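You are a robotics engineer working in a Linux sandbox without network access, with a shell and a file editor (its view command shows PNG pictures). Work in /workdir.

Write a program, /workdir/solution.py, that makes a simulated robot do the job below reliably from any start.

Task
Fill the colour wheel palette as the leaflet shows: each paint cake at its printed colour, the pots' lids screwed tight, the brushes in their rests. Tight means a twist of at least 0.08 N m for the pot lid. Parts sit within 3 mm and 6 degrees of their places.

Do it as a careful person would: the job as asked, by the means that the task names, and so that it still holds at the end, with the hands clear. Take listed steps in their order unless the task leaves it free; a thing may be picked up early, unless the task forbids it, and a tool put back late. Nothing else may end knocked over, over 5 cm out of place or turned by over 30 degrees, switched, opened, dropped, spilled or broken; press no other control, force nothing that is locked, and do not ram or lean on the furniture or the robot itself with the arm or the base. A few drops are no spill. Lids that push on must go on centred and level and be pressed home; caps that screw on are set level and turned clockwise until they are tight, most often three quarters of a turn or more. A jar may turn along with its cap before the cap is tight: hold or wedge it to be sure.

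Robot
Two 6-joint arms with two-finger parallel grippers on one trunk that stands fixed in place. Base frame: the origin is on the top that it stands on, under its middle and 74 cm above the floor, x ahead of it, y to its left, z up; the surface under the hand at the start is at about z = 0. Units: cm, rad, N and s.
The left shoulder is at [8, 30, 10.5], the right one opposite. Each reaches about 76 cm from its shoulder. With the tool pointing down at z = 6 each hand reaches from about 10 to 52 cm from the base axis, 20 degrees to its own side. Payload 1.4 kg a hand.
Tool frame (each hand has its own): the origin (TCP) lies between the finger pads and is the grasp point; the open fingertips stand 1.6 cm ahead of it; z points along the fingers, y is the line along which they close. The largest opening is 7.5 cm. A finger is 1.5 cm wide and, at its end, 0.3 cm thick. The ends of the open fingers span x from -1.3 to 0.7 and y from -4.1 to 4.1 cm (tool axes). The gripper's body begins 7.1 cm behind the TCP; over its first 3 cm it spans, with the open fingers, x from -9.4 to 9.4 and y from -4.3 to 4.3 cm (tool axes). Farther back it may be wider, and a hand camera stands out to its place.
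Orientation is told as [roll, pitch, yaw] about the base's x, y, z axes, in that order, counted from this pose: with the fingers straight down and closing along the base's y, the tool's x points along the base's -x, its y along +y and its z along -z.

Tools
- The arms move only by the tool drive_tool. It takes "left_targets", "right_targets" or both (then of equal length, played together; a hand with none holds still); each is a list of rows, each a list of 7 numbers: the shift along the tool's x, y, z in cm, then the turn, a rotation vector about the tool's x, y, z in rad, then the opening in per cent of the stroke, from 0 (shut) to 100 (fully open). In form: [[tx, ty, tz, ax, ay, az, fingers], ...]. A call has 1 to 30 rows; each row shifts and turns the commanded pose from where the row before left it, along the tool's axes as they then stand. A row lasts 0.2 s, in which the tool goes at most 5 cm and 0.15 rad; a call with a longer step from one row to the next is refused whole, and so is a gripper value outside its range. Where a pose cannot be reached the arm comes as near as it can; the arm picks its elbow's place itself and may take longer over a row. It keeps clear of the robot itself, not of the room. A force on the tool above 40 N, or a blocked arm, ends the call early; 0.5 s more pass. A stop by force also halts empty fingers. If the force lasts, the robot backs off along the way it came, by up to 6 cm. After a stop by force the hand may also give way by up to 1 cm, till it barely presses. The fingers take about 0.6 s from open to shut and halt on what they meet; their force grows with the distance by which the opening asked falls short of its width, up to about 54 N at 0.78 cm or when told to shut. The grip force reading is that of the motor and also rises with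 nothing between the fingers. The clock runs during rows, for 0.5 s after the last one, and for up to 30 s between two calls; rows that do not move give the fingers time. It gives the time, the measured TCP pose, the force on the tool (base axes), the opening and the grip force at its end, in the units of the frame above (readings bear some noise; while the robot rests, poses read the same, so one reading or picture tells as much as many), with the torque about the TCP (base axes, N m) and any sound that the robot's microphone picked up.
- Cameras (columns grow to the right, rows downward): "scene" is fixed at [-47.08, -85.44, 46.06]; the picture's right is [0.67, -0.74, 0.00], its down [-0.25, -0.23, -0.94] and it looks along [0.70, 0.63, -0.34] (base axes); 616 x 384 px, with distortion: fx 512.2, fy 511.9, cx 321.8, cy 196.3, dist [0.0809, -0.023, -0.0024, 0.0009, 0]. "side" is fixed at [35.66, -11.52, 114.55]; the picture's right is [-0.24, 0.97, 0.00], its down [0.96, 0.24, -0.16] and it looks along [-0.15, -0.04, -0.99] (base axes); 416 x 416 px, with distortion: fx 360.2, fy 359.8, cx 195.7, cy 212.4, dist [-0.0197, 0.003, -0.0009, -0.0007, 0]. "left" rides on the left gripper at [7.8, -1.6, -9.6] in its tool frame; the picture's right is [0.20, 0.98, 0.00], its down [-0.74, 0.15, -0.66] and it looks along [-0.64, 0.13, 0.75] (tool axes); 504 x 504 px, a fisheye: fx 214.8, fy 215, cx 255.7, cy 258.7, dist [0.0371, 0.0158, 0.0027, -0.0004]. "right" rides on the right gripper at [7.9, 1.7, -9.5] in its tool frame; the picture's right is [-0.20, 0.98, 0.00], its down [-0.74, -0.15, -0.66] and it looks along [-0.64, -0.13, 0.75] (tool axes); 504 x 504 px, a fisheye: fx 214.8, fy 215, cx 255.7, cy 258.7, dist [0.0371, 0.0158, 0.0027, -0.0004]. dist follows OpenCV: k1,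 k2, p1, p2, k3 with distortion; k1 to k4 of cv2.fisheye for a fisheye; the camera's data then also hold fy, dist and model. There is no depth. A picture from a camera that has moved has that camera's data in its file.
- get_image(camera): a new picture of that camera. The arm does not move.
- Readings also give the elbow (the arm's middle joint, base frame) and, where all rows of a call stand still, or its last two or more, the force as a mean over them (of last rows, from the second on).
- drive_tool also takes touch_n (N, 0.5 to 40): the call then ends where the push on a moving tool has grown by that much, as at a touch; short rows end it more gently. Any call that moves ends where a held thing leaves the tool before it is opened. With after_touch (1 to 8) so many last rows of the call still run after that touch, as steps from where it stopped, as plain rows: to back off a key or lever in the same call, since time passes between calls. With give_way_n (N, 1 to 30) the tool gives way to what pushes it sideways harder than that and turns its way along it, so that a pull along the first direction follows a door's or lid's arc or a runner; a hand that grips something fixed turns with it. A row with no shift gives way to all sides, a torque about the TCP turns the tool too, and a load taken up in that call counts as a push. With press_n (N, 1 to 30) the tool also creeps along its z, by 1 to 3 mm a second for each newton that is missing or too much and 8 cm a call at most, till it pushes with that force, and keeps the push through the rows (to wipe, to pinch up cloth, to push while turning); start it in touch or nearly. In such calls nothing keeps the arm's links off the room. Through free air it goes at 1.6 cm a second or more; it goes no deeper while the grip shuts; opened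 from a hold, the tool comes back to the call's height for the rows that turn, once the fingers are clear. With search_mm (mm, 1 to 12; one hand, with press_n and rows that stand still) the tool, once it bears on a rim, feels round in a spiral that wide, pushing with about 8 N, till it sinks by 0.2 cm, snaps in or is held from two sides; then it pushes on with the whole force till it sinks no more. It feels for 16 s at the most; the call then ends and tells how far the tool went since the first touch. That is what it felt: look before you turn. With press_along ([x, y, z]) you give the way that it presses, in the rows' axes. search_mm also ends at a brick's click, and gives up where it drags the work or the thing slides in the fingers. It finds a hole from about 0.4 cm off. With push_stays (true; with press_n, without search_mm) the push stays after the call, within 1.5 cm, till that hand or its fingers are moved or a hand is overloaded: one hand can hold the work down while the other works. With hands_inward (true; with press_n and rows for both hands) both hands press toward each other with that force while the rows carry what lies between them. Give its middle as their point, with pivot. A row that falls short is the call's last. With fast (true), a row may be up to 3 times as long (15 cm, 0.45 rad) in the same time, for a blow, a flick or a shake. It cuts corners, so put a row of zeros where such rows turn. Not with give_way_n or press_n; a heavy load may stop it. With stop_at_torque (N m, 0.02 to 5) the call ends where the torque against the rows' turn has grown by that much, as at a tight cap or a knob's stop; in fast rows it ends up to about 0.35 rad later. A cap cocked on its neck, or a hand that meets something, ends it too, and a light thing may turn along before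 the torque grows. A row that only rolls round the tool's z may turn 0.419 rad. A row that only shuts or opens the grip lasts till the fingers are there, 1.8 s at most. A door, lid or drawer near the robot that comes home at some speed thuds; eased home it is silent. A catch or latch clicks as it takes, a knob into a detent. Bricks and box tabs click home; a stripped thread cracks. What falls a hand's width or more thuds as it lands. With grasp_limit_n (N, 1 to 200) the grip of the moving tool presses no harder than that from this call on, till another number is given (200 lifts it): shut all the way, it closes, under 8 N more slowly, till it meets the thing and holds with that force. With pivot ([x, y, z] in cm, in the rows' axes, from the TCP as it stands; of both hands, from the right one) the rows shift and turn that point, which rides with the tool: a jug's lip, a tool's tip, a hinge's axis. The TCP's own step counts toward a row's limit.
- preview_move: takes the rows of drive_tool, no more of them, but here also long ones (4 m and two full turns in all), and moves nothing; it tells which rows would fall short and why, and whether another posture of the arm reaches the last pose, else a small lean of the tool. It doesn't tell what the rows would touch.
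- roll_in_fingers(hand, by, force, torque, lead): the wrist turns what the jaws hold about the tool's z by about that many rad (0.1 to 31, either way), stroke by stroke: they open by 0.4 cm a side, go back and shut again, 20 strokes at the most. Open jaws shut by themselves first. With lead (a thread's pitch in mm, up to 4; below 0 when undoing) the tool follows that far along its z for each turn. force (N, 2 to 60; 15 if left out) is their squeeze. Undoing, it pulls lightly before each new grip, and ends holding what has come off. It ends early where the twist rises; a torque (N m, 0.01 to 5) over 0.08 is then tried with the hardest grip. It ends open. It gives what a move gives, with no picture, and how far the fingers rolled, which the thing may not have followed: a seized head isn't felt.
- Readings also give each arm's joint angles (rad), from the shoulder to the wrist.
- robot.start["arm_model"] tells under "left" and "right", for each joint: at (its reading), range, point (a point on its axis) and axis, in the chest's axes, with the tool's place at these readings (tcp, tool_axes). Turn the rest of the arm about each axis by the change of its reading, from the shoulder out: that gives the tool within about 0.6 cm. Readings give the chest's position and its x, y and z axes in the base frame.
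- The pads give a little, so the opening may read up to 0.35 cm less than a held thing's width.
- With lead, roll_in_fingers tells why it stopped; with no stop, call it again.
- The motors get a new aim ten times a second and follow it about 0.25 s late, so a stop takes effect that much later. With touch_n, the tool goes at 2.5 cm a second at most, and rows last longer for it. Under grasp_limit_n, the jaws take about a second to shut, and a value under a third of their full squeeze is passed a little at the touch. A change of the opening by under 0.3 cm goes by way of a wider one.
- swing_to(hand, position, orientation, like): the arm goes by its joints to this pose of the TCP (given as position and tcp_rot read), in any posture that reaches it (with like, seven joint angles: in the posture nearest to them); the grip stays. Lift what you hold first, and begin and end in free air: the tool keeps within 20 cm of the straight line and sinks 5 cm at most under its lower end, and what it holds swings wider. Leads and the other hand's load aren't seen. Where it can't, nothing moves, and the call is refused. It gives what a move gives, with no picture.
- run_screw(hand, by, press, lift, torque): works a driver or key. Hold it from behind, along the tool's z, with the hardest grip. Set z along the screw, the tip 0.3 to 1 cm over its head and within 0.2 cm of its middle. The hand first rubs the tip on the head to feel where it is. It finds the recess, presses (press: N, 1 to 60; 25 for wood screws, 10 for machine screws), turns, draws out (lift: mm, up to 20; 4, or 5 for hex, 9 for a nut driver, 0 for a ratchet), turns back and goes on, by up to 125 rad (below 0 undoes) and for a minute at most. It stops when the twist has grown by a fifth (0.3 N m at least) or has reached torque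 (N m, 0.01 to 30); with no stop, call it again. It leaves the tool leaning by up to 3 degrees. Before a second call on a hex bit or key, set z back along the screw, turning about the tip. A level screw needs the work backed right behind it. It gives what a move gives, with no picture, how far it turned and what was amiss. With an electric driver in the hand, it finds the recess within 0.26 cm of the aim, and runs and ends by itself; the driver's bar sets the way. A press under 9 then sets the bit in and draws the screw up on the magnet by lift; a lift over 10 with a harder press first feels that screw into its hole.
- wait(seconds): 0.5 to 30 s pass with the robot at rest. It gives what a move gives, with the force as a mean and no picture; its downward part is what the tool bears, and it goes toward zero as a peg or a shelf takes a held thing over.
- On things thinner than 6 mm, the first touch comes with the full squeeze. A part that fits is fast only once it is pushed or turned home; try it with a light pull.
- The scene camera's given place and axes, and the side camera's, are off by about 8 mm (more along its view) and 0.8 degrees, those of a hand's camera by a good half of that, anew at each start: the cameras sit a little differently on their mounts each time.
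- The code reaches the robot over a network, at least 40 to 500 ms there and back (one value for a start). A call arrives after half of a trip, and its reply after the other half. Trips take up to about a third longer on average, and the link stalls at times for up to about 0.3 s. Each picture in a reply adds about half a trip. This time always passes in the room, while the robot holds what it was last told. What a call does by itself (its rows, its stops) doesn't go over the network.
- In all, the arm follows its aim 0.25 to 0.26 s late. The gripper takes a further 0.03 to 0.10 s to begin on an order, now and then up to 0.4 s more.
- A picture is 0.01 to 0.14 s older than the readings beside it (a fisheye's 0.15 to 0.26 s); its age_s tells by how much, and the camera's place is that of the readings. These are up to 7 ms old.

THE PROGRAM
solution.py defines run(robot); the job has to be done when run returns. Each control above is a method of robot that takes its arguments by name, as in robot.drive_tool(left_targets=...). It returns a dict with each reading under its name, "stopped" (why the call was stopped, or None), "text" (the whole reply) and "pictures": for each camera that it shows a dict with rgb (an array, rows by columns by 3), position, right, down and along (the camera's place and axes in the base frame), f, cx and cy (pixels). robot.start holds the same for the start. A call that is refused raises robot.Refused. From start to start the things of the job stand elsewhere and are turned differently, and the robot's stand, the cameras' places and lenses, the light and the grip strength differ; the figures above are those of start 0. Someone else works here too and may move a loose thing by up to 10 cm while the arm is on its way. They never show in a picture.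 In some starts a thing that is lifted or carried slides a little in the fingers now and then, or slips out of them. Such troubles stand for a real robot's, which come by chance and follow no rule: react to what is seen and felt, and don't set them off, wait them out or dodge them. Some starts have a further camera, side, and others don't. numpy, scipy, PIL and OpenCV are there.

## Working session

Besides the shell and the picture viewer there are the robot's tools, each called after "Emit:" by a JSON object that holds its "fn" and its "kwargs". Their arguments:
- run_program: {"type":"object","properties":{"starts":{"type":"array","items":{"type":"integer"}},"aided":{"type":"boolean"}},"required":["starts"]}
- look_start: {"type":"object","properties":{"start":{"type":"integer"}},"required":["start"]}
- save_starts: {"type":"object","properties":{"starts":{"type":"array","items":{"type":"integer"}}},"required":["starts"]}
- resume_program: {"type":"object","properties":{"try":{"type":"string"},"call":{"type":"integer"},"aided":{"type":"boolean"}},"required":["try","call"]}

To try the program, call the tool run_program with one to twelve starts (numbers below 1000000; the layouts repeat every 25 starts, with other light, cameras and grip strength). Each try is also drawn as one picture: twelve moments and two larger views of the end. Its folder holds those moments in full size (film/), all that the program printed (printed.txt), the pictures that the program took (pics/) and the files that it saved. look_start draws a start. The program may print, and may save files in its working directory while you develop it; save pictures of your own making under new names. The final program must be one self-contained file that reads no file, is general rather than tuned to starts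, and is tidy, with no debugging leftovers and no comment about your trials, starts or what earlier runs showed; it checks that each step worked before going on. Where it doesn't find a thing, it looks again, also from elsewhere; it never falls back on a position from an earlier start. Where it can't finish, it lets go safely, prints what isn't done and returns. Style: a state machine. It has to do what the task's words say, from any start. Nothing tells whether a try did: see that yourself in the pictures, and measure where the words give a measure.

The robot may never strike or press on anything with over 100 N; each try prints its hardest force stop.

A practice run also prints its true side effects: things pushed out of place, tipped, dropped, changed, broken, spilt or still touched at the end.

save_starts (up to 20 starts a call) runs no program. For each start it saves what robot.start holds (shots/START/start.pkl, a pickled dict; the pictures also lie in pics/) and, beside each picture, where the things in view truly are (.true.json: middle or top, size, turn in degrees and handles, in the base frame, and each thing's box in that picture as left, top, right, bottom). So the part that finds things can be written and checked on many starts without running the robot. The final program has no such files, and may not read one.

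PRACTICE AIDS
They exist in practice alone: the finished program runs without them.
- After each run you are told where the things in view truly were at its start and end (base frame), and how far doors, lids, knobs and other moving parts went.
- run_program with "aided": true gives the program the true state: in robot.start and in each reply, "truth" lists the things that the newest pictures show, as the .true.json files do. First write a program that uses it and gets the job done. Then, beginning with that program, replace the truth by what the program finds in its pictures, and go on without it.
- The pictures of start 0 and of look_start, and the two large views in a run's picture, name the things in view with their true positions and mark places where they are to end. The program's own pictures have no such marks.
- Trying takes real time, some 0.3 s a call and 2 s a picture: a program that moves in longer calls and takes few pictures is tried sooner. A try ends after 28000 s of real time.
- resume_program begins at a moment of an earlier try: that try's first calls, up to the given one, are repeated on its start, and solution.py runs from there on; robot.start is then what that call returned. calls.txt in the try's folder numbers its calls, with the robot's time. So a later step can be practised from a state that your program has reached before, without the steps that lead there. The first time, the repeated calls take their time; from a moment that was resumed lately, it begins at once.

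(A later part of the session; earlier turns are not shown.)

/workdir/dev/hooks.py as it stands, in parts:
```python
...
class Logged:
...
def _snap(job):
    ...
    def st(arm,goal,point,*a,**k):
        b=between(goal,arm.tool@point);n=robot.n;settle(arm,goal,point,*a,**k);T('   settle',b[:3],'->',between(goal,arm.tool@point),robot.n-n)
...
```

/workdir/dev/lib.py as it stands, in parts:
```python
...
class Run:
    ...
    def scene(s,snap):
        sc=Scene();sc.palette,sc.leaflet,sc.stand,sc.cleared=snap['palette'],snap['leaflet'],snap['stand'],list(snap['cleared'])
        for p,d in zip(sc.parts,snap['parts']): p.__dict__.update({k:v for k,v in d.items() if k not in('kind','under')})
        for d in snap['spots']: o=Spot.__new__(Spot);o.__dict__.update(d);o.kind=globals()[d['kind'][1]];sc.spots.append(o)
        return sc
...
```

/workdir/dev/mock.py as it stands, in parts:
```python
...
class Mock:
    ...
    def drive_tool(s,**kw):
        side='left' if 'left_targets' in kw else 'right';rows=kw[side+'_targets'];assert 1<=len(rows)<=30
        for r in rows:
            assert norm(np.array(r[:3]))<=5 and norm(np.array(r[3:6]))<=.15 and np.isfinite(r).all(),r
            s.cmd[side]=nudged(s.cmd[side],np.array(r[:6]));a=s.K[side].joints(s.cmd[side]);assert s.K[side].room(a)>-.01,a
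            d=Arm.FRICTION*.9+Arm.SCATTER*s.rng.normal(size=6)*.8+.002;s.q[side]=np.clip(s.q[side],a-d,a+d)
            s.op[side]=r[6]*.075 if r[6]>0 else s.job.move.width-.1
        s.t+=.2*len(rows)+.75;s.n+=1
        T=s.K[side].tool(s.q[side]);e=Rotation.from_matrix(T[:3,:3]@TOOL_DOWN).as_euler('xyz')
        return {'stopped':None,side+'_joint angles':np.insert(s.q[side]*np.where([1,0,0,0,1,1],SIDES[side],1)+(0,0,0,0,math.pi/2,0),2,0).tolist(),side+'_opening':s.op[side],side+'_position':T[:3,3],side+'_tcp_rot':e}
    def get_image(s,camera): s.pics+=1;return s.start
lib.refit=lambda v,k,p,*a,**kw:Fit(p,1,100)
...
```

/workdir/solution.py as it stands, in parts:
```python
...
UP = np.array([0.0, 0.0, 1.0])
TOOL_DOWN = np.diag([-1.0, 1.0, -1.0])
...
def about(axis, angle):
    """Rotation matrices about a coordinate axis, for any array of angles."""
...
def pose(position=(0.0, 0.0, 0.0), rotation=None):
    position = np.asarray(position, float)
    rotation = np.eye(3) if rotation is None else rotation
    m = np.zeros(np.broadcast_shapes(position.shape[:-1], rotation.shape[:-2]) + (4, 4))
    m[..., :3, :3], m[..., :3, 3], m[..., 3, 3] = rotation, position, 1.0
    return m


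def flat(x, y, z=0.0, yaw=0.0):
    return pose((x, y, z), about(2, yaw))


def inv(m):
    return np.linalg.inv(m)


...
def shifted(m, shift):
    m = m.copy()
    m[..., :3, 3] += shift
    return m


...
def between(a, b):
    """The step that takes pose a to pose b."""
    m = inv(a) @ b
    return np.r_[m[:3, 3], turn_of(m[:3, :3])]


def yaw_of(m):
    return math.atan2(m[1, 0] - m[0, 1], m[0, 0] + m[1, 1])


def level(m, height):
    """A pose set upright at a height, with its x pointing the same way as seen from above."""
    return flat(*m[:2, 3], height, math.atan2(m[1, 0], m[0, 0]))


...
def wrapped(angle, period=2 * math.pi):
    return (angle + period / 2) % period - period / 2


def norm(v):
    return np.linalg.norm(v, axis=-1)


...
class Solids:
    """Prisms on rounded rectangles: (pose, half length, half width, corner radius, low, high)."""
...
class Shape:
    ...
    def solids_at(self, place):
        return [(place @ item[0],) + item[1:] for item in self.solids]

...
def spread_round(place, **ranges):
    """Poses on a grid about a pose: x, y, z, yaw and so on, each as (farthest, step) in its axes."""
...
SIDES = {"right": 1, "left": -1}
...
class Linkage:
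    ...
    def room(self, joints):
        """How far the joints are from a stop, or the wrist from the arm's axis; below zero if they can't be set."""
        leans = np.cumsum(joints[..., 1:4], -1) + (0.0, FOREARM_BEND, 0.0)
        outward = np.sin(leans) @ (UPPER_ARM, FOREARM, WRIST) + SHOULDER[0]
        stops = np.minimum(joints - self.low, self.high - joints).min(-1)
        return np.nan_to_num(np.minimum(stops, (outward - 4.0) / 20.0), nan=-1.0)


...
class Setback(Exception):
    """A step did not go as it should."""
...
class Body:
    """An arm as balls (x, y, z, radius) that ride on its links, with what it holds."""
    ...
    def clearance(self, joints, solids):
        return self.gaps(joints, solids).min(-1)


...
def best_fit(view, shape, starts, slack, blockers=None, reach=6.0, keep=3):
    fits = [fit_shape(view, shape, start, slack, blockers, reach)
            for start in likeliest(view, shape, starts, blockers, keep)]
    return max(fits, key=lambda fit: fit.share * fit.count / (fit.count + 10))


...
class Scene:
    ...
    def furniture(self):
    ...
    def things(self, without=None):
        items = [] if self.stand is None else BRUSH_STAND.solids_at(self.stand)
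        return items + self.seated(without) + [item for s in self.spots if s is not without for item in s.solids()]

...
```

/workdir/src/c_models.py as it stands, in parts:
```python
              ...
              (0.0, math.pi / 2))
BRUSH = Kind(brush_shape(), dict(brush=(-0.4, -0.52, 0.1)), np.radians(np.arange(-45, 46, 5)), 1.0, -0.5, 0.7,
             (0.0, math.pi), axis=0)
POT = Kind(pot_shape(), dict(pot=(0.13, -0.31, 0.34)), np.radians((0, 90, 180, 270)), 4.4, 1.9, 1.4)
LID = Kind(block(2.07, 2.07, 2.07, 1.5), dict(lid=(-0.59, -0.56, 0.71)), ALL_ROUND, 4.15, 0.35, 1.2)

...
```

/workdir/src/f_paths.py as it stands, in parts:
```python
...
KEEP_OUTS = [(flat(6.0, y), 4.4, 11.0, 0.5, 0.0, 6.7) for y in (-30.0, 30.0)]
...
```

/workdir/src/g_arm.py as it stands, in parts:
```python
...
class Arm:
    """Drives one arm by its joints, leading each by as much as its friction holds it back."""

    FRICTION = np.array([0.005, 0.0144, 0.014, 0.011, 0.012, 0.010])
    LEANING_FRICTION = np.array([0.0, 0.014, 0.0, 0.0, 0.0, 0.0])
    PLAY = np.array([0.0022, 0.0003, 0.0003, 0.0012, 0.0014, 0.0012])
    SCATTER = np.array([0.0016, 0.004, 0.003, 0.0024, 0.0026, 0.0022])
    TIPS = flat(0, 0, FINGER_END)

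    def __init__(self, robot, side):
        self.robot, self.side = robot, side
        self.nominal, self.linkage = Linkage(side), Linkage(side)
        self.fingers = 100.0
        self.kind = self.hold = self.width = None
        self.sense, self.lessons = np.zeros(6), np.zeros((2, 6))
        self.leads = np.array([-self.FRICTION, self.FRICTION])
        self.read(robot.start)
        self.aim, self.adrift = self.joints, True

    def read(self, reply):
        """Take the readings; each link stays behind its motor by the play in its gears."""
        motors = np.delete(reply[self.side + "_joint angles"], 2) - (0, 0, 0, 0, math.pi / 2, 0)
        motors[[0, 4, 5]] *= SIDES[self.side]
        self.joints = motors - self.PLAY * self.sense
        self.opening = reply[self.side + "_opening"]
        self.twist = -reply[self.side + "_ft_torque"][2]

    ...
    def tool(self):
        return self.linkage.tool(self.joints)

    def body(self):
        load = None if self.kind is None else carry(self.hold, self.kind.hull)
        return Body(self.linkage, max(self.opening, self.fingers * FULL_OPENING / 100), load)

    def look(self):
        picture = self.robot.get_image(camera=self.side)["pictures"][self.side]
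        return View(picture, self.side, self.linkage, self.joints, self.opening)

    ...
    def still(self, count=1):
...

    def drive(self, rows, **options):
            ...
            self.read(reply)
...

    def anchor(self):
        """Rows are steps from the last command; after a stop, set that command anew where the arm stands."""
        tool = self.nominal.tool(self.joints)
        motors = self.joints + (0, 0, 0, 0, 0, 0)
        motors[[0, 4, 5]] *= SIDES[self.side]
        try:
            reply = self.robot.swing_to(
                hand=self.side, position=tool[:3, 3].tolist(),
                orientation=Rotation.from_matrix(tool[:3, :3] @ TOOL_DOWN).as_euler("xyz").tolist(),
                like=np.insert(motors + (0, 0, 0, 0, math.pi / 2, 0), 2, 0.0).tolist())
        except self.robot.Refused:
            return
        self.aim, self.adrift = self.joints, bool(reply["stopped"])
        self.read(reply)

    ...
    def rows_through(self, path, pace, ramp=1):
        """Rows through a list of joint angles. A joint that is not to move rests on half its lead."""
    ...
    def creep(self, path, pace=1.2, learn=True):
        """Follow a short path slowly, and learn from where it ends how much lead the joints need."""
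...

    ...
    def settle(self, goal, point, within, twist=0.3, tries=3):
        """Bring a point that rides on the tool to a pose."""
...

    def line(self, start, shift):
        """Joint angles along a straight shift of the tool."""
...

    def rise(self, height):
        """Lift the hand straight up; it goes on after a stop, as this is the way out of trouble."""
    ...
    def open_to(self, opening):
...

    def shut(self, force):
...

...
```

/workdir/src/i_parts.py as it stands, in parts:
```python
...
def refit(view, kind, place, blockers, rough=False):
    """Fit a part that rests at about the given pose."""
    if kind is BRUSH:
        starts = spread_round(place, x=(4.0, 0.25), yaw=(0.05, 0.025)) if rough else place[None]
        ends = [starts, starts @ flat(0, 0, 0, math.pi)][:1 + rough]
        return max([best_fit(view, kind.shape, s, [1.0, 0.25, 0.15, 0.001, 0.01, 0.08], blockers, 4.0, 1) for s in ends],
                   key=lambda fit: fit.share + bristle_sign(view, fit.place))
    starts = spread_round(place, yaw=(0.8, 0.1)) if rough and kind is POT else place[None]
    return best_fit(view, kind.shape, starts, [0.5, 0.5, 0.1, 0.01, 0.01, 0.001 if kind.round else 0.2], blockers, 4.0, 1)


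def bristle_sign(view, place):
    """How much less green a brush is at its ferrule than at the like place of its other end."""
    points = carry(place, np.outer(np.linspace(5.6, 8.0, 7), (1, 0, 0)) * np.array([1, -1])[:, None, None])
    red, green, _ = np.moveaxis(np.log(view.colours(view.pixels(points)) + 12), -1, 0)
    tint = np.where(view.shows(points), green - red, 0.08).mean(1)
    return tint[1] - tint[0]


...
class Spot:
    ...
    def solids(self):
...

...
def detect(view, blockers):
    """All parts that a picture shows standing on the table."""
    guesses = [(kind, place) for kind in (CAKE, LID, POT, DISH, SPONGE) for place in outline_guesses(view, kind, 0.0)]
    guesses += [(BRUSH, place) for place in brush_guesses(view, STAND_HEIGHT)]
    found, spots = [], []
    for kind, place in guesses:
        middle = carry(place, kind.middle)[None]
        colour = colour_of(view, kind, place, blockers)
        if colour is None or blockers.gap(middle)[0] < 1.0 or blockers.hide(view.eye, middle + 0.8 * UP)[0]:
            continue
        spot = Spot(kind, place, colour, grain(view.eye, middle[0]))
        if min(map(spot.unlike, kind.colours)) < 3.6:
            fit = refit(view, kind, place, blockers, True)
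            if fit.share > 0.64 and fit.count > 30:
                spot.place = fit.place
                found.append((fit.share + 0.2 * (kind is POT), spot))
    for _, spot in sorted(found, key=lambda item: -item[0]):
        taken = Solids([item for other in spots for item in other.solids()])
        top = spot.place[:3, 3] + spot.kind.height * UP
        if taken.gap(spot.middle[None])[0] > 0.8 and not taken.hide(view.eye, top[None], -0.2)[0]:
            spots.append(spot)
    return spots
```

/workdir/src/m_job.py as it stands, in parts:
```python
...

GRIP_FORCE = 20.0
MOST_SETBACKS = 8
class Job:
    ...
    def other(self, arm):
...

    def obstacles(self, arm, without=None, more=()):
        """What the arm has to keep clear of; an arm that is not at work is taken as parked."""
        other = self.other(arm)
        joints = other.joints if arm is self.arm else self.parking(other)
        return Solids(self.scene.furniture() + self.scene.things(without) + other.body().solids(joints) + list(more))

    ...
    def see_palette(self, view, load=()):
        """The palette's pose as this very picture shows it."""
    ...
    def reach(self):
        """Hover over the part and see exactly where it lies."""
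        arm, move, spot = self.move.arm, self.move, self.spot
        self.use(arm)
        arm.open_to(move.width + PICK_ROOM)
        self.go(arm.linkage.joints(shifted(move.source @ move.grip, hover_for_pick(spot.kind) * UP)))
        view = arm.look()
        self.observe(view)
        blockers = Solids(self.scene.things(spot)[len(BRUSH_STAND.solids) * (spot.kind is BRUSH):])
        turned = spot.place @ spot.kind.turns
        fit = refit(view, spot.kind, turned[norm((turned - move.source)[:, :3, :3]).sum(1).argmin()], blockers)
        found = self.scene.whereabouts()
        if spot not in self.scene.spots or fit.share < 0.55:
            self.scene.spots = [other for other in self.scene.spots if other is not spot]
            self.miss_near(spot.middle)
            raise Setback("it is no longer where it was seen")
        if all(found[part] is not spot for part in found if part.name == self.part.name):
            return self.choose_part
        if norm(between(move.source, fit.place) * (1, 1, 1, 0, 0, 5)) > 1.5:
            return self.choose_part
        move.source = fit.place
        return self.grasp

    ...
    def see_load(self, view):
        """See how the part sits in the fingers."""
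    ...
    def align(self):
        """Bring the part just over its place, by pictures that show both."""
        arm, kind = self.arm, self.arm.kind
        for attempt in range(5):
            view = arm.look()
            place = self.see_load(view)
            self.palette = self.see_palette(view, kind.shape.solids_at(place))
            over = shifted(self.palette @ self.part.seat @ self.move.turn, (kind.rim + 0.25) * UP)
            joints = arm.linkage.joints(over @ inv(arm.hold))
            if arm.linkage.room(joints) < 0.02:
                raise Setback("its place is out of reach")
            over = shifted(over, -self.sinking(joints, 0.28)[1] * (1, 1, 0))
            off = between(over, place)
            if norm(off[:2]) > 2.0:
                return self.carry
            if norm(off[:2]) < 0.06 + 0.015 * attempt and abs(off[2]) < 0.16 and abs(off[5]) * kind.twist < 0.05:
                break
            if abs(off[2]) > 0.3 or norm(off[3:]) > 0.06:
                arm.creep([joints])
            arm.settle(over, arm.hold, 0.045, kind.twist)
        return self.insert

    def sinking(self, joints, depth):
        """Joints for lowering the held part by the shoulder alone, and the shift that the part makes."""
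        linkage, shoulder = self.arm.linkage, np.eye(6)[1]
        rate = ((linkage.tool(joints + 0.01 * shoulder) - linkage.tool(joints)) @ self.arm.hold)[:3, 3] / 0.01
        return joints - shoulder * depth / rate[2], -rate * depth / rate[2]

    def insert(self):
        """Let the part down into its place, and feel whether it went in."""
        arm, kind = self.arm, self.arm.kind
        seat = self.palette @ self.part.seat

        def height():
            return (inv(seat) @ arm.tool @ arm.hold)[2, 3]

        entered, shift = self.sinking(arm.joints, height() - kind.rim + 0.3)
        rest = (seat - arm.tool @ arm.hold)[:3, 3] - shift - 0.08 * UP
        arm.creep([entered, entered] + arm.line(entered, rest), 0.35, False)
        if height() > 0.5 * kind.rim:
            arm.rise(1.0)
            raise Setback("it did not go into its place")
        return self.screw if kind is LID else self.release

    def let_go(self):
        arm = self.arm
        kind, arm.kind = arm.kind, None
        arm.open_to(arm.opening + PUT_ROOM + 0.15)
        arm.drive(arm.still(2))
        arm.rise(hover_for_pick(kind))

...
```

```bash
cd /workdir; cat > dev/ed.py <<'E'
def sub(f,a,b):
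    f='/workdir/src/'+f;s=open(f).read();assert s.count(a)==1,(f,s.count(a),a);open(f,'w').write(s.replace(a,b))
def cut(f,a,b,new):
    "replace from the start of a up to the start of b"
    f='/workdir/src/'+f;s=open(f).read();assert s.count(a)==1,(f,s.count(a),a);i=s.index(a);j=len(s) if b is None else s.index(b,i+1);open(f,'w').write(s[:i]+new+s[j:])
E
cd dev; python - <<'E'
from ed import *
sub('g_arm.py','''        motors = self.joints + (0, 0, 0, 0, 0, 0)
        motors[[0, 4, 5]] *= SIDES[self.side]
''','')
sub('g_arm.py','''like=np.insert(motors + (0, 0, 0, 0, math.pi / 2, 0), 2, 0.0).tolist())''','''like=np.insert(self.joints * self.signs + self.ZERO, 2, 0.0).tolist())''')
sub('g_arm.py','''        motors = np.delete(reply[self.side + "_joint angles"], 2) - (0, 0, 0, 0, math.pi / 2, 0)
        motors[[0, 4, 5]] *= SIDES[self.side]
''','''        motors = (np.delete(reply[self.side + "_joint angles"], 2) - self.ZERO) * self.signs
''')
sub('g_arm.py','''    TIPS = flat''','''    ZERO = np.array([0, 0, 0, 0, math.pi / 2, 0])
    TIPS = flat''')
sub('g_arm.py','''        self.fingers = 100.0
''','''        self.signs = np.where([1, 0, 0, 0, 1, 1], SIDES[side], 1)
        self.fingers = 100.0
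''')
f='m_job.py'
sub(f,'GRIP_FORCE = 20.0','GRIP_FORCE = 38.0')
sub(f,'''        return Solids(self.scene.furniture() + self.scene.things(without) + other.body().solids(joints) + list(more))''',
'''        return Solids(self.scene.furniture() + KEEP_OUTS + self.scene.things(without)
                      + other.body().solids(joints) + list(more))''')
cut(f,'        for attempt in range(5):','    def sinking','''        for attempt in range(8):
            view = arm.look()
            place = self.see_load(view)
            self.palette = self.see_palette(view, kind.shape.solids_at(place))
            over = shifted(self.palette @ self.part.seat @ self.move.turn, (kind.rim + 0.3) * UP)
            joints = arm.linkage.joints(over @ inv(arm.hold))
            if arm.linkage.room(joints) < 0.02:
                raise Setback("its place is out of reach")
            over = shifted(over, -self.sinking(joints, 0.33)[1] * (1, 1, 0))
            off = between(over, place)
            if norm(off[:2]) > 2.0:
                return self.carry
            miss = norm(off[:2]) + 0.6 * abs(off[5]) * kind.twist
            if miss < 0.085 + 0.01 * attempt and abs(off[2]) < 0.24 and norm(off[3:5]) < 0.05:
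                return self.insert
            if abs(off[2]) > 0.4 or norm(off[3:]) > 0.06:
                arm.creep([joints])
            arm.settle(over, arm.hold, 0.06, kind.twist)
        raise Setback("it does not come to rest over its place")

''')
cut(f,'        entered, shift = self.sinking','    def let_go','''        for depth in (0.6, 0.9):
            arm.creep([self.sinking(arm.joints, height() - kind.rim + depth)[0]], 0.4, False)
            if height() < kind.rim - 0.4:
                break
        else:
            arm.rise(0.8)
            raise Setback("it did not go into its place")
        if height() > 0.3:
            arm.creep(arm.line(arm.joints, (seat - arm.tool @ arm.hold)[:3, 3] - 0.05 * UP), 0.4, False)
        return self.screw if kind is LID else self.release

''')
sub(f,'''        fit = refit(view, spot.kind, turned[norm((turned - move.source)[:, :3, :3]).sum(1).argmin()], blockers)''',
'''        fit = refit(view, spot.kind, turned[norm((turned - move.source)[:, :3, :3]).sum(1).argmin()], blockers)''')
f='i_parts.py'
cut(f,'    if kind is BRUSH:\n        starts','def bristle_sign','''    if kind is BRUSH:
        starts = spread_round(place, x=(4.0, 0.25), yaw=(0.05, 0.025)) if rough else \\
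            spread_round(place, x=(1.0, 0.25), y=(0.9, 0.15), yaw=(0.05, 0.025))
        ends = [starts, starts @ flat(0, 0, 0, math.pi)][:1 + rough]
        return max([best_fit(view, kind.shape, s, [1.0, 0.4, 0.3, 0.001, 0.01, 0.08], blockers, 4.0, 1) for s in ends],
                   key=lambda fit: fit.share + bristle_sign(view, fit.place))
    starts = spread_round(place, yaw=(0.8 * (kind is POT), 0.1)) if rough else \\
        spread_round(place, x=(1.2, 0.2), y=(1.2, 0.2), z=(0.6, 0.6))
    slack = [0.5, 0.5, 0.25 if rough else 0.5, 0.01, 0.01, 0.001 if kind.round else 0.2]
    return best_fit(view, kind.shape, starts, slack, blockers, 4.0, 1 if rough else 3)


''')
sub(f,'''                spot.place = fit.place
''','''                spot.place = level(fit.place, place[2, 3])
''')
sub('m_job.py','''        if norm(between(move.source, fit.place) * (1, 1, 1, 0, 0, 5)) > 1.5:
''','''        spot.place = level(fit.place, spot.place[2, 3])
        if norm(between(move.source, fit.place) * (1, 1, 0, 0, 0, 5)) > 1.5:
''')
sub('c_models.py','ALL_ROUND, 4.15, 0.35, 1.2)','ALL_ROUND, 4.15, 0.35, 0.55)')
sub('c_models.py','1.0, -0.5, 0.7,','1.0, -0.7, 0.7,')
E
cat > x_lid.py <<'E'

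def _prepare(job):
    for p in job.scene.parts:
        if p.name not in('pot','lid'): p.setbacks=99
    robot=job.robot;cnt=[0]
    def screw():
        arm=job.arm;K=arm.linkage;cnt[0]+=1
        lid=arm.tool@arm.hold;seat=job.palette@job.part.seat;lid=level(lid,seat[2,3]);lid[:2,3]=seat[:2,3]
        axis=pose(lid[:3,3]);tool0=lid@inv(arm.hold)
        A=np.arange(-31,32)*.1;post=lambda a,z=0:K.joints(axis@pose(z*UP,about(2,a))@inv(axis)@tool0)
        Q=post(A);free=(K.room(Q)>.08)&(Body(K,5.8).clearance(np.nan_to_num(Q),job.obstacles(arm))>.1);free[31]=True
        lo=hi=31
        while lo>0 and free[lo-1]: lo-=1
        while hi<62 and free[hi+1]: hi+=1
        hi=min(hi,lo+20) if hi-lo>20 and lo+20>=31 else hi
        _T('range',A[lo],A[hi]);st=dict(a=0.,z=-.1,tot=0.)
        def step(d,tag=''):
            st['a']+=d;st['z']+=d*.3/6.28
            arm.drive(arm.rows_through([post(st['a'],st['z'])],1.2));r=robot.log[-2][2];lag=arm.aim-arm.joints
            b=between(axis@pose(rotation=about(2,st['a']))@inv(axis)@lid,arm.tool@arm.hold);st['tot']-=d
            _T(tag,'tot %.2f'%st['tot'],'lag',np.round(1000*lag),'off',b[[0,1,2,5]],'F',r[arm.side+'_wrist_force'],'M',r[arm.side+'_ft_torque'],[l for l in r['text'].split('\n') if not l.startswith(('time','left','right','chest','truth','taken'))])
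            return b[5]
        def regrip():
            arm.open_to(6.0);arm.drive(arm.still(2));arm.creep([post(a,st['z']) for a in np.linspace(st['a'],A[hi],6)[1:]],2.5,False);st['a']=A[hi]
            v=arm.look();f=best_fit(v,LID.shape,spread_round(arm.tool@arm.hold,x=(.6,.2),y=(.6,.2),z=(.6,.3)),[.4,.4,.4,.05,.05,.001])
            _T('lid seen',round(f.share,2),between(arm.tool@arm.hold,f.place),'z',(inv(job.see_palette(v,LID.shape.solids_at(f.place)))@f.place)[:3,3]);arm.shut(GRIP_FORCE)
        def tighten(limit,d=.1):
            while st['tot']<14:
                if st['a']-d<A[lo]-.01: regrip()
                if step(-d)>limit: return
        if cnt[0]==1:
            tighten(.06);arm.look()
            for k in range(8): step(.05,'back')
            tighten(.15,.05);arm.look()
            for k in range(3): step(.05,'back')
        else:
            for k in range(3):
                r=robot.roll_in_fingers(hand=arm.side,by=9.0,torque=.15,lead=3.0,force=15);arm.read(r)
                _T('roll',[l for l in r['text'].split('\n') if not l.startswith(('left','chest','truth'))])
                if 'twist' in r['text']: break
            arm.anchor();st['a']=wrapped(yaw_of(arm.tool@inv(tool0)));st['z']=(arm.tool@arm.hold)[2,3]-lid[2,3];regrip();tighten(.08,.03)
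        return job.release
    f=job.screw
    def wrap(): robot.log.append(('state',dict(name='screw',n=robot.n,snap=_snap(job)),None));return screw()
    job.screw=wrap
E
python - <<'E'
s=open('mock.py').read()
s=s.replace("    def get_image(s,camera)","""    def swing_to(s,hand,position,orientation,like):
        s.cmd[hand]=pose(position,Rotation.from_euler('xyz',orientation).as_matrix()@TOOL_DOWN);return s.drive_tool(**{hand+'_targets':s.job.arms[hand].still()})
    def preview_move(s,**kw): assert 1<=len(list(kw.values())[0])<=30;return {'text':'ok'}
    def get_image(s,camera)""").replace("{'stopped':None,","{'stopped':None,'text':'',side+'_ft_torque':[0,0,0],")
open('mock.py','w').write(s)
E
OMP_NUM_THREADS=1 timeout 550 python mock.py 0 1 2>&1 | cut -c1-600; cd ..; cat src/[a-z]_*.py dev/x_lid.py dev/hooks.py > solution.py
```

```text
0 cpu 6 sim 487 calls 243 pics 82 the palette is filled | 
1 cpu 6 sim 446 calls 214 pics 76 not done: sponge | 
```

Emit:
{"fn": "run_program", "kwargs": {"starts": [101,109,119], "aided": true}}

```text
start 101: the program ran to its end; ended at 756 s after 435 calls; force stops 0; side effects: none; picture: runs/015_start101/film.png
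truly, at the start (base frame, cm): colour wheel palette middle [36.3, -18.8, 1.3], turned -89.0 degrees; yellow paint cake middle [34.5, 11.2, 0.9], turned -86.0 degrees; orange paint cake middle [19.2, 5.3, 0.9], turned 122.0 degrees; red paint cake middle [21.3, -46.8, 0.9], turned -77.0 degrees; pink paint cake middle [24.3, 21.6, 0.9], turned -64.0 degrees; purple paint cake middle [11.1, 11.4, 0.9], turned 12.0 degrees; blue paint cake middle [27.9, 2.5, 0.9], turned -66.0 degrees; teal paint cake middle [28.0, -52.4, 0.9], turned 78.0 degrees; green paint cake middle [15.1, -52.2, 0.9], turned -94.0 degrees; white paint cake middle [42.2, 8.9, 0.9], turned -101.0 degrees; black paint cake middle [45.1, 16.4, 0.9], turned -72.0 degrees; brown paint cake middle [23.3, 13.9, 0.9], turned -90.0 degrees; grey paint cake middle [12.3, -9.3, 0.9], turned 69.0 degrees; mixing dish middle [57.1, 15.8, 1.0], turned 159.0 degrees; water pot middle [28.1, -44.4, 2.5], turned -77.0 degrees; water pot middle [12.7, -44.3, 2.5], turned -87.0 degrees
truly, at the end (base frame, cm): colour wheel palette middle [36.3, -18.8, 1.3], turned -90.0 degrees; yellow paint cake middle [34.5, 11.2, 0.9], turned -86.0 degrees; orange paint cake middle [19.2, 5.3, 0.9], turned 122.0 degrees; red paint cake middle [21.3, -46.8, 0.9], turned -77.0 degrees; pink paint cake middle [24.3, 21.6, 0.9], turned -64.0 degrees; purple paint cake middle [11.1, 11.4, 0.9], turned 12.0 degrees; blue paint cake middle [27.9, 2.5, 0.9], turned -66.0 degrees; teal paint cake middle [28.0, -52.4, 0.9], turned 78.0 degrees; green paint cake middle [15.1, -52.2, 0.9], turned -94.0 degrees; white paint cake middle [42.2, 8.9, 0.9], turned -101.0 degrees; black paint cake middle [45.1, 16.4, 0.9], turned -72.0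 degrees; brown paint cake middle [23.3, 13.9, 0.9], turned -90.0 degrees; grey paint cake middle [12.3, -9.3, 0.9], turned 69.0 degrees; mixing dish middle [57.1, 15.8, 1.0], turned 159.0 degrees; water pot middle [46.3, -30.6, 3.7], turned 2.0 degrees; water pot middle [38.6, -30.6, 3.7], turned -90.0 degrees
lid: the right arm fell short: out of reach
not done: pink, red, orange, yellow, green, teal, blue, purple, grey, brown, black, white, dish, sponge, brush, brush, lid
real 1062 cpu 101 calls 435 pics 59

start 109: the program ran to its end; ended at 873 s after 423 calls; force stops 0; side effects: none; picture: runs/015_start109/film.png
truly, at the start (base frame, cm): colour wheel palette middle [30.5, -17.9, 1.3], turned -86.0 degrees; yellow paint cake middle [39.9, 10.4, 0.9], turned -74.0 degrees; orange paint cake middle [32.5, 5.7, 0.9], turned 170.0 degrees; red paint cake middle [24.8, -39.8, 0.9], turned -86.0 degrees; pink paint cake middle [37.8, 27.9, 0.9], turned -27.0 degrees; purple paint cake middle [23.2, 18.5, 0.9], turned -94.0 degrees; blue paint cake middle [14.3, 9.3, 0.9], turned 126.0 degrees; teal paint cake middle [15.3, -45.4, 0.9], turned -76.0 degrees; green paint cake middle [24.7, -56.5, 0.9], turned 46.0 degrees; white paint cake middle [39.0, 4.1, 0.9], turned 46.0 degrees; black paint cake middle [47.6, 8.7, 0.9], turned -27.0 degrees; brown paint cake middle [22.9, 11.5, 0.9], turned -72.0 degrees; grey paint cake middle [11.2, -0.3, 0.9], turned -72.0 degrees; mixing dish middle [59.0, 13.3, 1.0], turned 97.0 degrees; water pot middle [31.0, -42.8, 2.5], turned -171.0 degrees; water pot middle [22.8, -48.6, 2.5], turned -53.0 degrees
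truly, at the end (base frame, cm): colour wheel palette middle [30.5, -17.9, 1.3], turned -86.0 degrees; yellow paint cake middle [39.9, 10.4, 0.9], turned -74.0 degrees; orange paint cake middle [32.5, 5.7, 0.9], turned 170.0 degrees; red paint cake middle [24.8, -39.8, 0.9], turned -86.0 degrees; pink paint cake middle [37.8, 27.9, 0.9], turned -27.0 degrees; purple paint cake middle [23.2, 18.5, 0.9], turned -94.0 degrees; blue paint cake middle [14.3, 9.3, 0.9], turned 126.0 degrees; teal paint cake middle [15.3, -45.4, 0.9], turned -76.0 degrees; green paint cake middle [24.7, -56.5, 0.9], turned 46.0 degrees; white paint cake middle [39.0, 4.1, 0.9], turned 46.0 degrees; black paint cake middle [47.6, 8.7, 0.9], turned -27.0 degrees; brown paint cake middle [22.9, 11.5, 0.9], turned -72.0 degrees; grey paint cake middle [11.2, -0.3, 0.9], turned -72.0 degrees; mixing dish middle [59.0, 13.3, 1.0], turned 97.0 degrees; water pot middle [33.5, -29.4, 3.7], turned -86.0 degrees; water pot middle [41.3, -28.9, 3.7], turned 94.0 degrees
lid: it did not go into its place
lid: the right arm fell short: out of reach
not done: pink, red, orange, yellow, green, teal, blue, purple, grey, brown, black, white, dish, sponge, brush, brush, lid
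real 1224 cpu 105 calls 423 pics 61

start 119: the program ran to its end; ended at 915 s after 609 calls; force stops 0; side effects: water lid is still touched; picture: runs/015_start119/film.png
truly, at the start (base frame, cm): colour wheel palette middle [35.2, -17.6, 1.3], turned -94.0 degrees; yellow paint cake middle [45.3, 3.9, 0.9], turned -81.0 degrees; orange paint cake middle [39.9, 10.5, 0.9], turned -72.0 degrees; red paint cake middle [20.7, -49.4, 0.9], turned 94.0 degrees; pink paint cake middle [27.4, 17.4, 0.9], turned -78.0 degrees; purple paint cake middle [8.2, 7.0, 0.9], turned 9.0 degrees; blue paint cake middle [22.9, 8.0, 0.9], turned -86.0 degrees; teal paint cake middle [15.4, -40.6, 0.9], turned 179.0 degrees; green paint cake middle [33.3, -65.5, 0.9], turned -122.0 degrees; white paint cake middle [32.3, 5.6, 0.9], turned 93.0 degrees; black paint cake middle [41.9, 19.1, 0.9], turned 42.0 degrees; brown paint cake middle [14.7, -0.1, 0.9], turned -87.0 degrees; grey paint cake middle [16.1, 11.4, 0.9], turned -151.0 degrees; mixing dish middle [21.1, 27.4, 1.0], turned 43.0 degrees; water pot middle [25.1, -40.4, 2.5], turned -99.0 degrees; water pot middle [27.6, -51.6, 2.5], turned -103.0 degrees
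truly, at the end (base frame, cm): colour wheel palette middle [35.2, -17.6, 1.3], turned -94.0 degrees; yellow paint cake middle [45.3, 3.9, 0.9], turned -81.0 degrees; orange paint cake middle [39.9, 10.5, 0.9], turned -72.0 degrees; red paint cake middle [20.7, -49.4, 0.9], turned 94.0 degrees; pink paint cake middle [27.4, 17.4, 0.9], turned -78.0 degrees; purple paint cake middle [8.2, 7.0, 0.9], turned 9.0 degrees; blue paint cake middle [22.9, 8.0, 0.9], turned -86.0 degrees; teal paint cake middle [15.4, -40.6, 0.9], turned 179.0 degrees; green paint cake middle [33.3, -65.5, 0.9], turned -122.0 degrees; white paint cake middle [32.3, 5.6, 0.9], turned 93.0 degrees; black paint cake middle [41.9, 19.1, 0.9], turned 42.0 degrees; brown paint cake middle [14.7, -0.1, 0.9], turned -87.0 degrees; grey paint cake middle [16.1, 11.4, 0.9], turned -151.0 degrees; mixing dish middle [21.1, 27.4, 1.0], turned 43.0 degrees; water pot middle [36.6, -29.6, 3.7], turned -94.0 degrees; water pot middle [44.4, -30.1, 3.7], turned -4.0 degrees
pot: it did not go into its place
lid: the right arm fell short: stopped in row 3 (right hand): the held thing left the tool; the commanded pose is now the measured one
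lid: it did not go into its place
lid: it did not go into its place
lid: it did not go into its place
lid: it did not go into its place
lid: it did not go into its place
lid: it did not go into its place
lid: it does not come to rest over its place
lid: it did not go into its place
lid: it did not go into its place
lid: it did not go into its place
real 1496 cpu 143 calls 609 pics 114
```

```bash
cd /workdir; python - <<'E'
L=open('runs/015_start101/trace.txt').read().split('\n')
i=[k for k,l in enumerate(L) if 'range' in l]
print(i,len(L))
k=0
for l in L[i[0]-3:i[1]-20]:
    k+=1
    if 'tot' in l and k%3: continue
    print(l.replace('  ',' ').replace('  ',' ')[:150])
E
```

```text
[69, 301] 349
112 182 load [ 0.006 -0.004 -0.008 0. -0.003 0. ]
112 182 palette [-0.137 -0.064 0.011 -0.006 -0.005 0.005] [-0.061 -0.098 0.884 -0.013 -0.011 -0.002]
112 182 insert lid right
113 184 range -3.1 0.6000000000000001
115 186 tot 0.20 lag [ 7. -18. 4. -12. 10. 31.] off [-0.213 -0.025 0.024 0.018] F [2.8, -1.6, -0.4] M [0.02, 0.04, 0.04] []
118 189 tot 0.50 lag [ -6. -22. 10. -15. 6. 29.] off [-0.131 -0.046 -0.03 0.02 ] F [6.3, -0.2, 1.5] M [0.04, 0.05, 0.04] []
121 192 tot 0.80 lag [ -6. -22. 11. -16. 9. 26.] off [-0.146 -0.148 -0.014 0.014] F [5.8, -0.1, 1.2] M [0.07, 0.06, 0.06] []
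124 195 tot 1.10 lag [ 2. -25. 13. -17. 8. 29.] off [-0.106 -0.162 -0.101 0.018] F [3.8, -0.1, 1.7] M [0.03, 0.07, 0.05] []
127 199 tot 1.40 lag [ -9. 23. -12. -7. 8. 25.] off [-0.027 -0.135 -0.114 0.014] F [-5.4, 0.4, -0.1] M [0.09, 0.0, 0.08] []
130 202 tot 1.70 lag [-5. 21. -8. 7. 8. 22.] off [ 0.095 -0.112 -0.097 0.011] F [-5.5, -0.3, -1.0] M [0.05, -0.01, 0.05] []
133 205 tot 2.00 lag [ -6. 23. -12. 12. 8. 26.] off [ 0.074 -0.042 -0.14 0.017] F [-6.4, -0.7, -0.1] M [0.05, -0.02, 0.07] []
136 208 tot 2.30 lag [ -8. 24. -13. 14. 7. 30.] off [ 0.156 -0.055 -0.132 0.019] F [-6.1, 0.4, 0.4] M [0.05, -0.02, 0.04] []
139 211 tot 2.60 lag [ -5. 27. -17. 17. -17. 31.] off [ 0.165 -0.031 -0.143 0.018] F [-6.0, 0.0, -0.2] M [-0.05, -0.04, 0.03] []
142 214 tot 2.90 lag [ 6. 21. -8. 7. -18. 25.] off [ 0.079 -0.002 -0.178 0.014] F [-5.9, -1.4, -1.2] M [-0.08, -0.05, 0.02] []
148 225 palette [ 0.167 -0.054 0.075 -0.008 -0.006 0.001] [ 0.04 0.171 -0.497 0. -0.008 0.589]
148 225 lid seen 0.92 [-0.205 -0.036 0.262 0.006 0.028 -0. ] z [11.94 9.981 5.384]
151 230 tot 3.30 lag [ 3. -28. 3. -13. -15. 33.] off [-0.045 0.011 -0.386 0.021] F [5.1, 0.0, 1.2] M [-0.07, 0.07, 0.04] []
154 233 tot 3.60 lag [ 2. -28. -14. -7. 13. 23.] off [ 0.01 -0.088 -0.421 0.013] F [1.1, -0.8, -0.4] M [0.03, 0.06, 0.0] []
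157 236 tot 3.90 lag [ 2. -26. 6. -5. 13. 29.] off [ 0.005 -0.113 -0.453 0.019] F [5.4, -1.2, 0.2] M [0.06, 0.01, 0.04] []
160 239 tot 4.20 lag [ 1. -24. 2. 1. 12. 30.] off [ 0.064 -0.156 -0.453 0.02 ] F [5.4, -0.4, -0.8] M [0.04, 0.07, 0.07] []
163 242 tot 4.50 lag [ -5. -28. -14. -3. 9. 31.] off [ 0.103 -0.197 -0.479 0.021] F [1.5, -0.3, -2.1] M [0.04, 0.02, 0.06] []
166 245 tot 4.80 lag [ 2. -26. -14. 18. 10. 29.] off [ 0.19 -0.168 -0.39 0.019] F [3.2, -0.8, -0.9] M [0.05, 0.03, 0.11] []
169 248 tot 5.10 lag [ 4. -25. -15. 20. 6. 23.] off [ 0.234 -0.141 -0.388 0.012] F [1.9, -1.0, -1.4] M [0.04, -0.02, 0.03] []
172 252 tot 5.40 lag [ 4. 14. -9. 15. 3. 18.] off [ 0.332 -0.197 -0.541 0.004] F [-4.3, -0.6, 0.2] M [0.02, -0.04, 0.05] []
175 255 tot 5.70 lag [ 6. 21. -19. 24. 1. 19.] off [ 0.332 -0.09 -0.539 0.007] F [-6.1, -0.8, -0.7] M [0.06, -0.02, 0.04] []
178 258 tot 6.00 lag [ 3. 21. -17. 23. -27. 32.] off [ 0.353 -0.025 -0.538 0.019] F [-6.3, -1.0, 0.2] M [-0.02, -0.04, 0.08] []
181 261 tot 6.30 lag [ 9. 20. -19. 22. -15. 29.] off [ 0.303 -0.012 -0.647 0.015] F [-5.9, -1.2, 0.1] M [-0.01, 0.02, 0.05] []
184 264 tot 6.60 lag [ 8. 21. -18. 16. -25. 29.] off [ 0.299 -0.033 -0.605 0.016] F [-6.7, -1.5, -0.6] M [0.0, 0.0, 0.07] []
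190 276 palette [-0.05 0.028 0.061 -0.008 -0.005 -0.001] [ 0.076 0.078 -0.692 -0.004 -0.004 0.589]
190 276 lid seen 0.77 [-0.161 0.063 0.268 0.014 -0.02 -0. ] z [11.918 9.973 5.196]
193 280 tot 7.00 lag [ -4. -33. 13. -15. -15. 33.] off [ 0.011 -0.02 -0.66 0.022] F [5.0, -0.5, 1.0] M [-0.09, 0.01, 0.09] []
196 283 tot 7.30 lag [ -4. -29. 14. -15. 13. 32.] off [-0.03 -0.066 -0.496 0.021] F [6.7, 0.3, 0.6] M [0.08, 0.01, 0.04] []
199 286 tot 7.60 lag [ -7. -27. 8. -7. 13. 26.] off [ 0.1 -0.065 -0.592 0.018] F [4.4, -0.2, -0.6] M [0.09, 0.03, 0.07] []
202 289 tot 7.90 lag [ -8. -29. 11. -8. 13. 29.] off [ 0.043 -0.14 -0.602 0.019] F [5.4, -0.4, 0.1] M [0.04, 0.01, 0.03] []
205 292 tot 8.20 lag [ -5. -27. 4. 0. 11. 30.] off [ 0.095 -0.147 -0.741 0.021] F [5.9, 0.4, 1.2] M [0.02, 0.02, 0.01] []
208 295 tot 8.50 lag [ 3. -27. -14. 18. 10. 31.] off [ 0.163 -0.216 -0.645 0.02 ] F [2.1, 0.2, -0.9] M [0.08, 0.01, 0.05] []
211 298 tot 8.80 lag [ 3. -13. -13. 20. 6. 33.] off [ 0.292 -0.262 -0.51 0.019] F [0.5, -0.7, -0.7] M [0.08, -0.01, 0.05] []
214 302 tot 9.10 lag [ -5. -25. -18. 25. 3. 25.] off [ 0.298 -0.133 -0.687 0.013] F [-0.3, -0.4, -2.9] M [0.02, -0.05, 0.1] []
217 305 tot 9.40 lag [ -6. 22. -19. 26. 5. 42.] off [ 0.332 -0.125 -0.712 0.029] F [-5.8, -0.1, -0.5] M [0.01, -0.01, 0.2] []
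220 309 tot 9.70 lag [ -6. -25. -19. 32. -23. 72.] off [ 0.409 -0.018 -0.702 0.057] F [-2.4, -2.2, -3.3] M [0.03, -0.01, 0.61] []
224 312 back tot 9.70 lag [ 5. -30. 13. -4. -42. -9.] off [ 0.521 -0.06 -0.663 0.002] F [6.3, -0.9, 0.8] M [-0.11, 0.03, -0.05] []
227 315 back tot 9.55 lag [ 7. -28. 4. 3. -43. -37.] off [ 0.607 -0.115 -0.688 -0.029] F [4.9, -0.1, -0.1] M [-0.06, 0.03, -0.18] []
230 318 back tot 9.40 lag [ 8. -32. 17. -5. -40. -35.] off [ 0.6 -0.127 -0.67 -0.027] F [6.8, -0.7, 0.8] M [-0.09, 0.03, -0.13] []
233 322 tot 9.55 lag [ 7. -25. -17. 28. -34. 33.] off [ 0.576 -0.085 -0.678 0.018] F [-1.1, -2.8, -1.4] M [-0.01, -0.07, 0.17] []
236 325 tot 9.70 lag [ 7. 20. -14. 25. -35. 36.] off [ 0.548 -0.013 -0.672 0.022] F [-6.3, -2.4, -0.6] M [-0.02, -0.07, 0.17] []
239 328 tot 9.85 lag [ 6. 17. -11. 31. -29. 113.] off [ 0.514 -0.032 -0.734 0.099] F [-6.1, -2.0, -0.1] M [0.03, -0.18, 0.89] []
242 331 tot 10.00 lag [ 2. 19. -12. 24. -27. 80.] off [ 0.319 0.001 -0.683 0.067] F [-6.5, -1.7, -0.5] M [0.0, -0.01, 0.54] []
245 334 tot 10.15 lag [ 2. -25. -19. 28. -25. 88.] off [ 0.221 -0.038 -0.729 0.076] F [0.5, -2.8, -1.1] M [0.09, 0.0, 0.69] []
248 337 tot 10.30 lag [ -0. 19. -13. 18. -27. 76.] off [ 0.128 -0.08 -0.735 0.067] F [-4.5, -1.6, -0.1] M [0.01, -0.01, 0.73] []
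251 340 tot 10.45 lag [ -6. 22. -16. 22. -31. 86.] off [ 0.172 -0.063 -0.708 0.077] F [-5.0, -2.5, 1.2] M [0.08, 0.01, 0.68] []
256 351 palette [ 0.024 0.015 0.071 -0.008 -0.004 -0. ] [ 0.013 0.079 -0.891 -0.003 -0.002 0.594]
256 351 lid seen 0.89 [-0.053 0.007 0.347 0.016 0.018 -0. ] z [11.858 9.979 5.076]
260 356 tot 10.65 lag [ 3. -31. 10. -22. -21. 66.] off [ 0.052 0.093 -0.835 0.058] F [5.9, -2.2, 0.7] M [0.03, 0.02, 0.63] []
263 360 tot 10.80 lag [-10. -30. 10. -23. 13. 93.] off [ 0.118 0.002 -0.807 0.084] F [5.7, -0.6, 1.1] M [0.11, 0.04, 0.6] []
266 363 tot 10.95 lag [-10. -26. 4. -16. -19. 88.] off [-0. -0.017 -0.802 0.079] F [6.1, -0.6, 1.0] M [-0.14, 0.07, 0.73] []
269 366 tot 11.10 lag [-12. -30. 12. -24. 17. 102.] off [ 0.15 -0.014 -0.773 0.094] F [5.3, -0.4, -0.1] M [0.04, 0.08, 0.88] []
272 369 tot 11.25 lag [-10. -30. 8. -17. 12. 78.] off [-0.03 -0.052 -0.892 0.069] F [4.4, -1.1, 0.1] M [0.08, 0.01, 0.58] []
275 372 tot 11.40 lag [-10. -31. 13. -18. 13. 73.] off [ 0.017 -0.117 -0.795 0.064] F [5.3, -0.2, 0.9] M [0.09, 0.04, 0.6] []
278 376 tot 11.55 lag [-12. -28. 9. -13. 17. 95.] off [ 0.132 -0.112 -0.819 0.089] F [3.9, -0.2, -2.4] M [0.03, 0.14, 0.75] []
281 379 tot 11.70 lag [-11. -29. 10. -11. 16. 82.] off [ 0.096 -0.153 -0.824 0.075] F [3.7, -0.2, -1.4] M [-0.02, 0.02, 0.54] []
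284 382 tot 11.85 lag [-10. -26. -10. 16. 22. 92.] off [ 0.234 -0.168 -0.787 0.085] F [2.7, -1.5, -1.4] M [0.12, 0.0, 0.69] []
287 386 tot 12.00 lag [-11. -27. 11. 17. 26. 122.] off [ 0.36 -0.233 -0.719 0.115] F [4.5, -2.6, -0.4] M [0.11, 0.01, 1.09] []
290 389 tot 12.15 lag [-11. -25. 7. -1. 11. 83.] off [ 0.2 -0.257 -0.726 0.074] F [6.1, 0.1, 0.0] M [0.07, 0.1, 0.62] []
293 392 tot 12.30 lag [-10. -25. 3. 14. 15. 97.] off [ 0.121 -0.278 -0.725 0.088] F [2.8, -1.1, -2.4] M [0.05, 0.12, 0.7] []
296 396 tot 12.45 lag [-10. -13. 2. 17. 11. 89.] off [ 0.17 -0.268 -0.722 0.08 ] F [2.1, -0.9, 0.6] M [0.1, -0.1, 0.68] []
299 399 tot 12.60 lag [ -9. 22. -16. 23. 10. 90.] off [ 0.257 -0.291 -0.744 0.079] F [-2.9, -0.2, -0.2] M [0.07, 0.09, 0.69] []
302 402 tot 12.75 lag [-12. -23. 6. 21. 6. 93.] off [ 0.209 -0.24 -0.719 0.084] F [5.4, -1.2, 1.2] M [0.1, -0.07, 0.63] []
305 405 tot 12.90 lag [ -8. 23. -15. 14. 1. 71.] off [ 0.106 -0.294 -0.711 0.06 ] F [-5.9, -1.3, 0.1] M [0.02, -0.04, 0.39] []
308 408 tot 13.05 lag [ -6. 24. -17. 18. 18. 106.] off [ 0.02 -0.236 -0.751 0.096] F [-3.3, -1.4, -0.3] M [0.1, -0.03, 0.86] []
311 412 tot 13.20 lag [ -7. 25. -21. 29. 6. 93.] off [ 0.353 -0.238 -0.801 0.079] F [-4.7, -0.3, 0.8] M [0.06, -0.06, 0.64] []
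314 415 tot 13.35 lag [ 4. 11. -15. 22. -29. 67.] off [ 0.412 -0.202 -0.771 0.053] F [-2.9, -2.6, 0.1] M [0.02, -0.02, 0.35] []
317 418 tot 13.50 lag [ 6. 17. -7. 14. -22. 91.] off [ 0.261 -0.2 -0.793 0.077] F [-5.6, -2.6, -0.6] M [0.04, -0.12, 0.63] []
320 422 tot 13.65 lag [ -6. -28. 14. 16. -25. 97.] off [ 0.322 -0.179 -0.769 0.083] F [5.7, -0.6, 1.0] M [-0.05, -0.03, 0.63] []
323 425 tot 13.80 lag [ 3. 24. -16. 18. -25. 77.] off [ 0.256 -0.185 -0.77 0.064] F [-4.9, -1.5, 0.3] M [-0.03, -0.04, 0.63] []
326 428 tot 13.95 lag [ 3. 18. -7. 10. -34. 79.] off [ 0.39 -0.125 -0.78 0.066] F [-5.0, -0.6, 0.5] M [-0.12, -0.02, 0.53] []
330 431 back tot 13.90 lag [ 5. -21. 4. -9. -26. -12.] off [ 0.204 -0.12 -0.767 0.001] F [6.3, -0.3, 1.5] M [-0.05, 0.05, -0.09] []
331 432 release lid right
333 435 check lid right
334 435 palette [ 0.231 -0.021 0.04 -0.005 -0.005 -0.011] 
334 435 verdict lid 0.8780487804878049 72 [ 0.194 0.125 -0.427 0.013 -0.037 -0. ]
```

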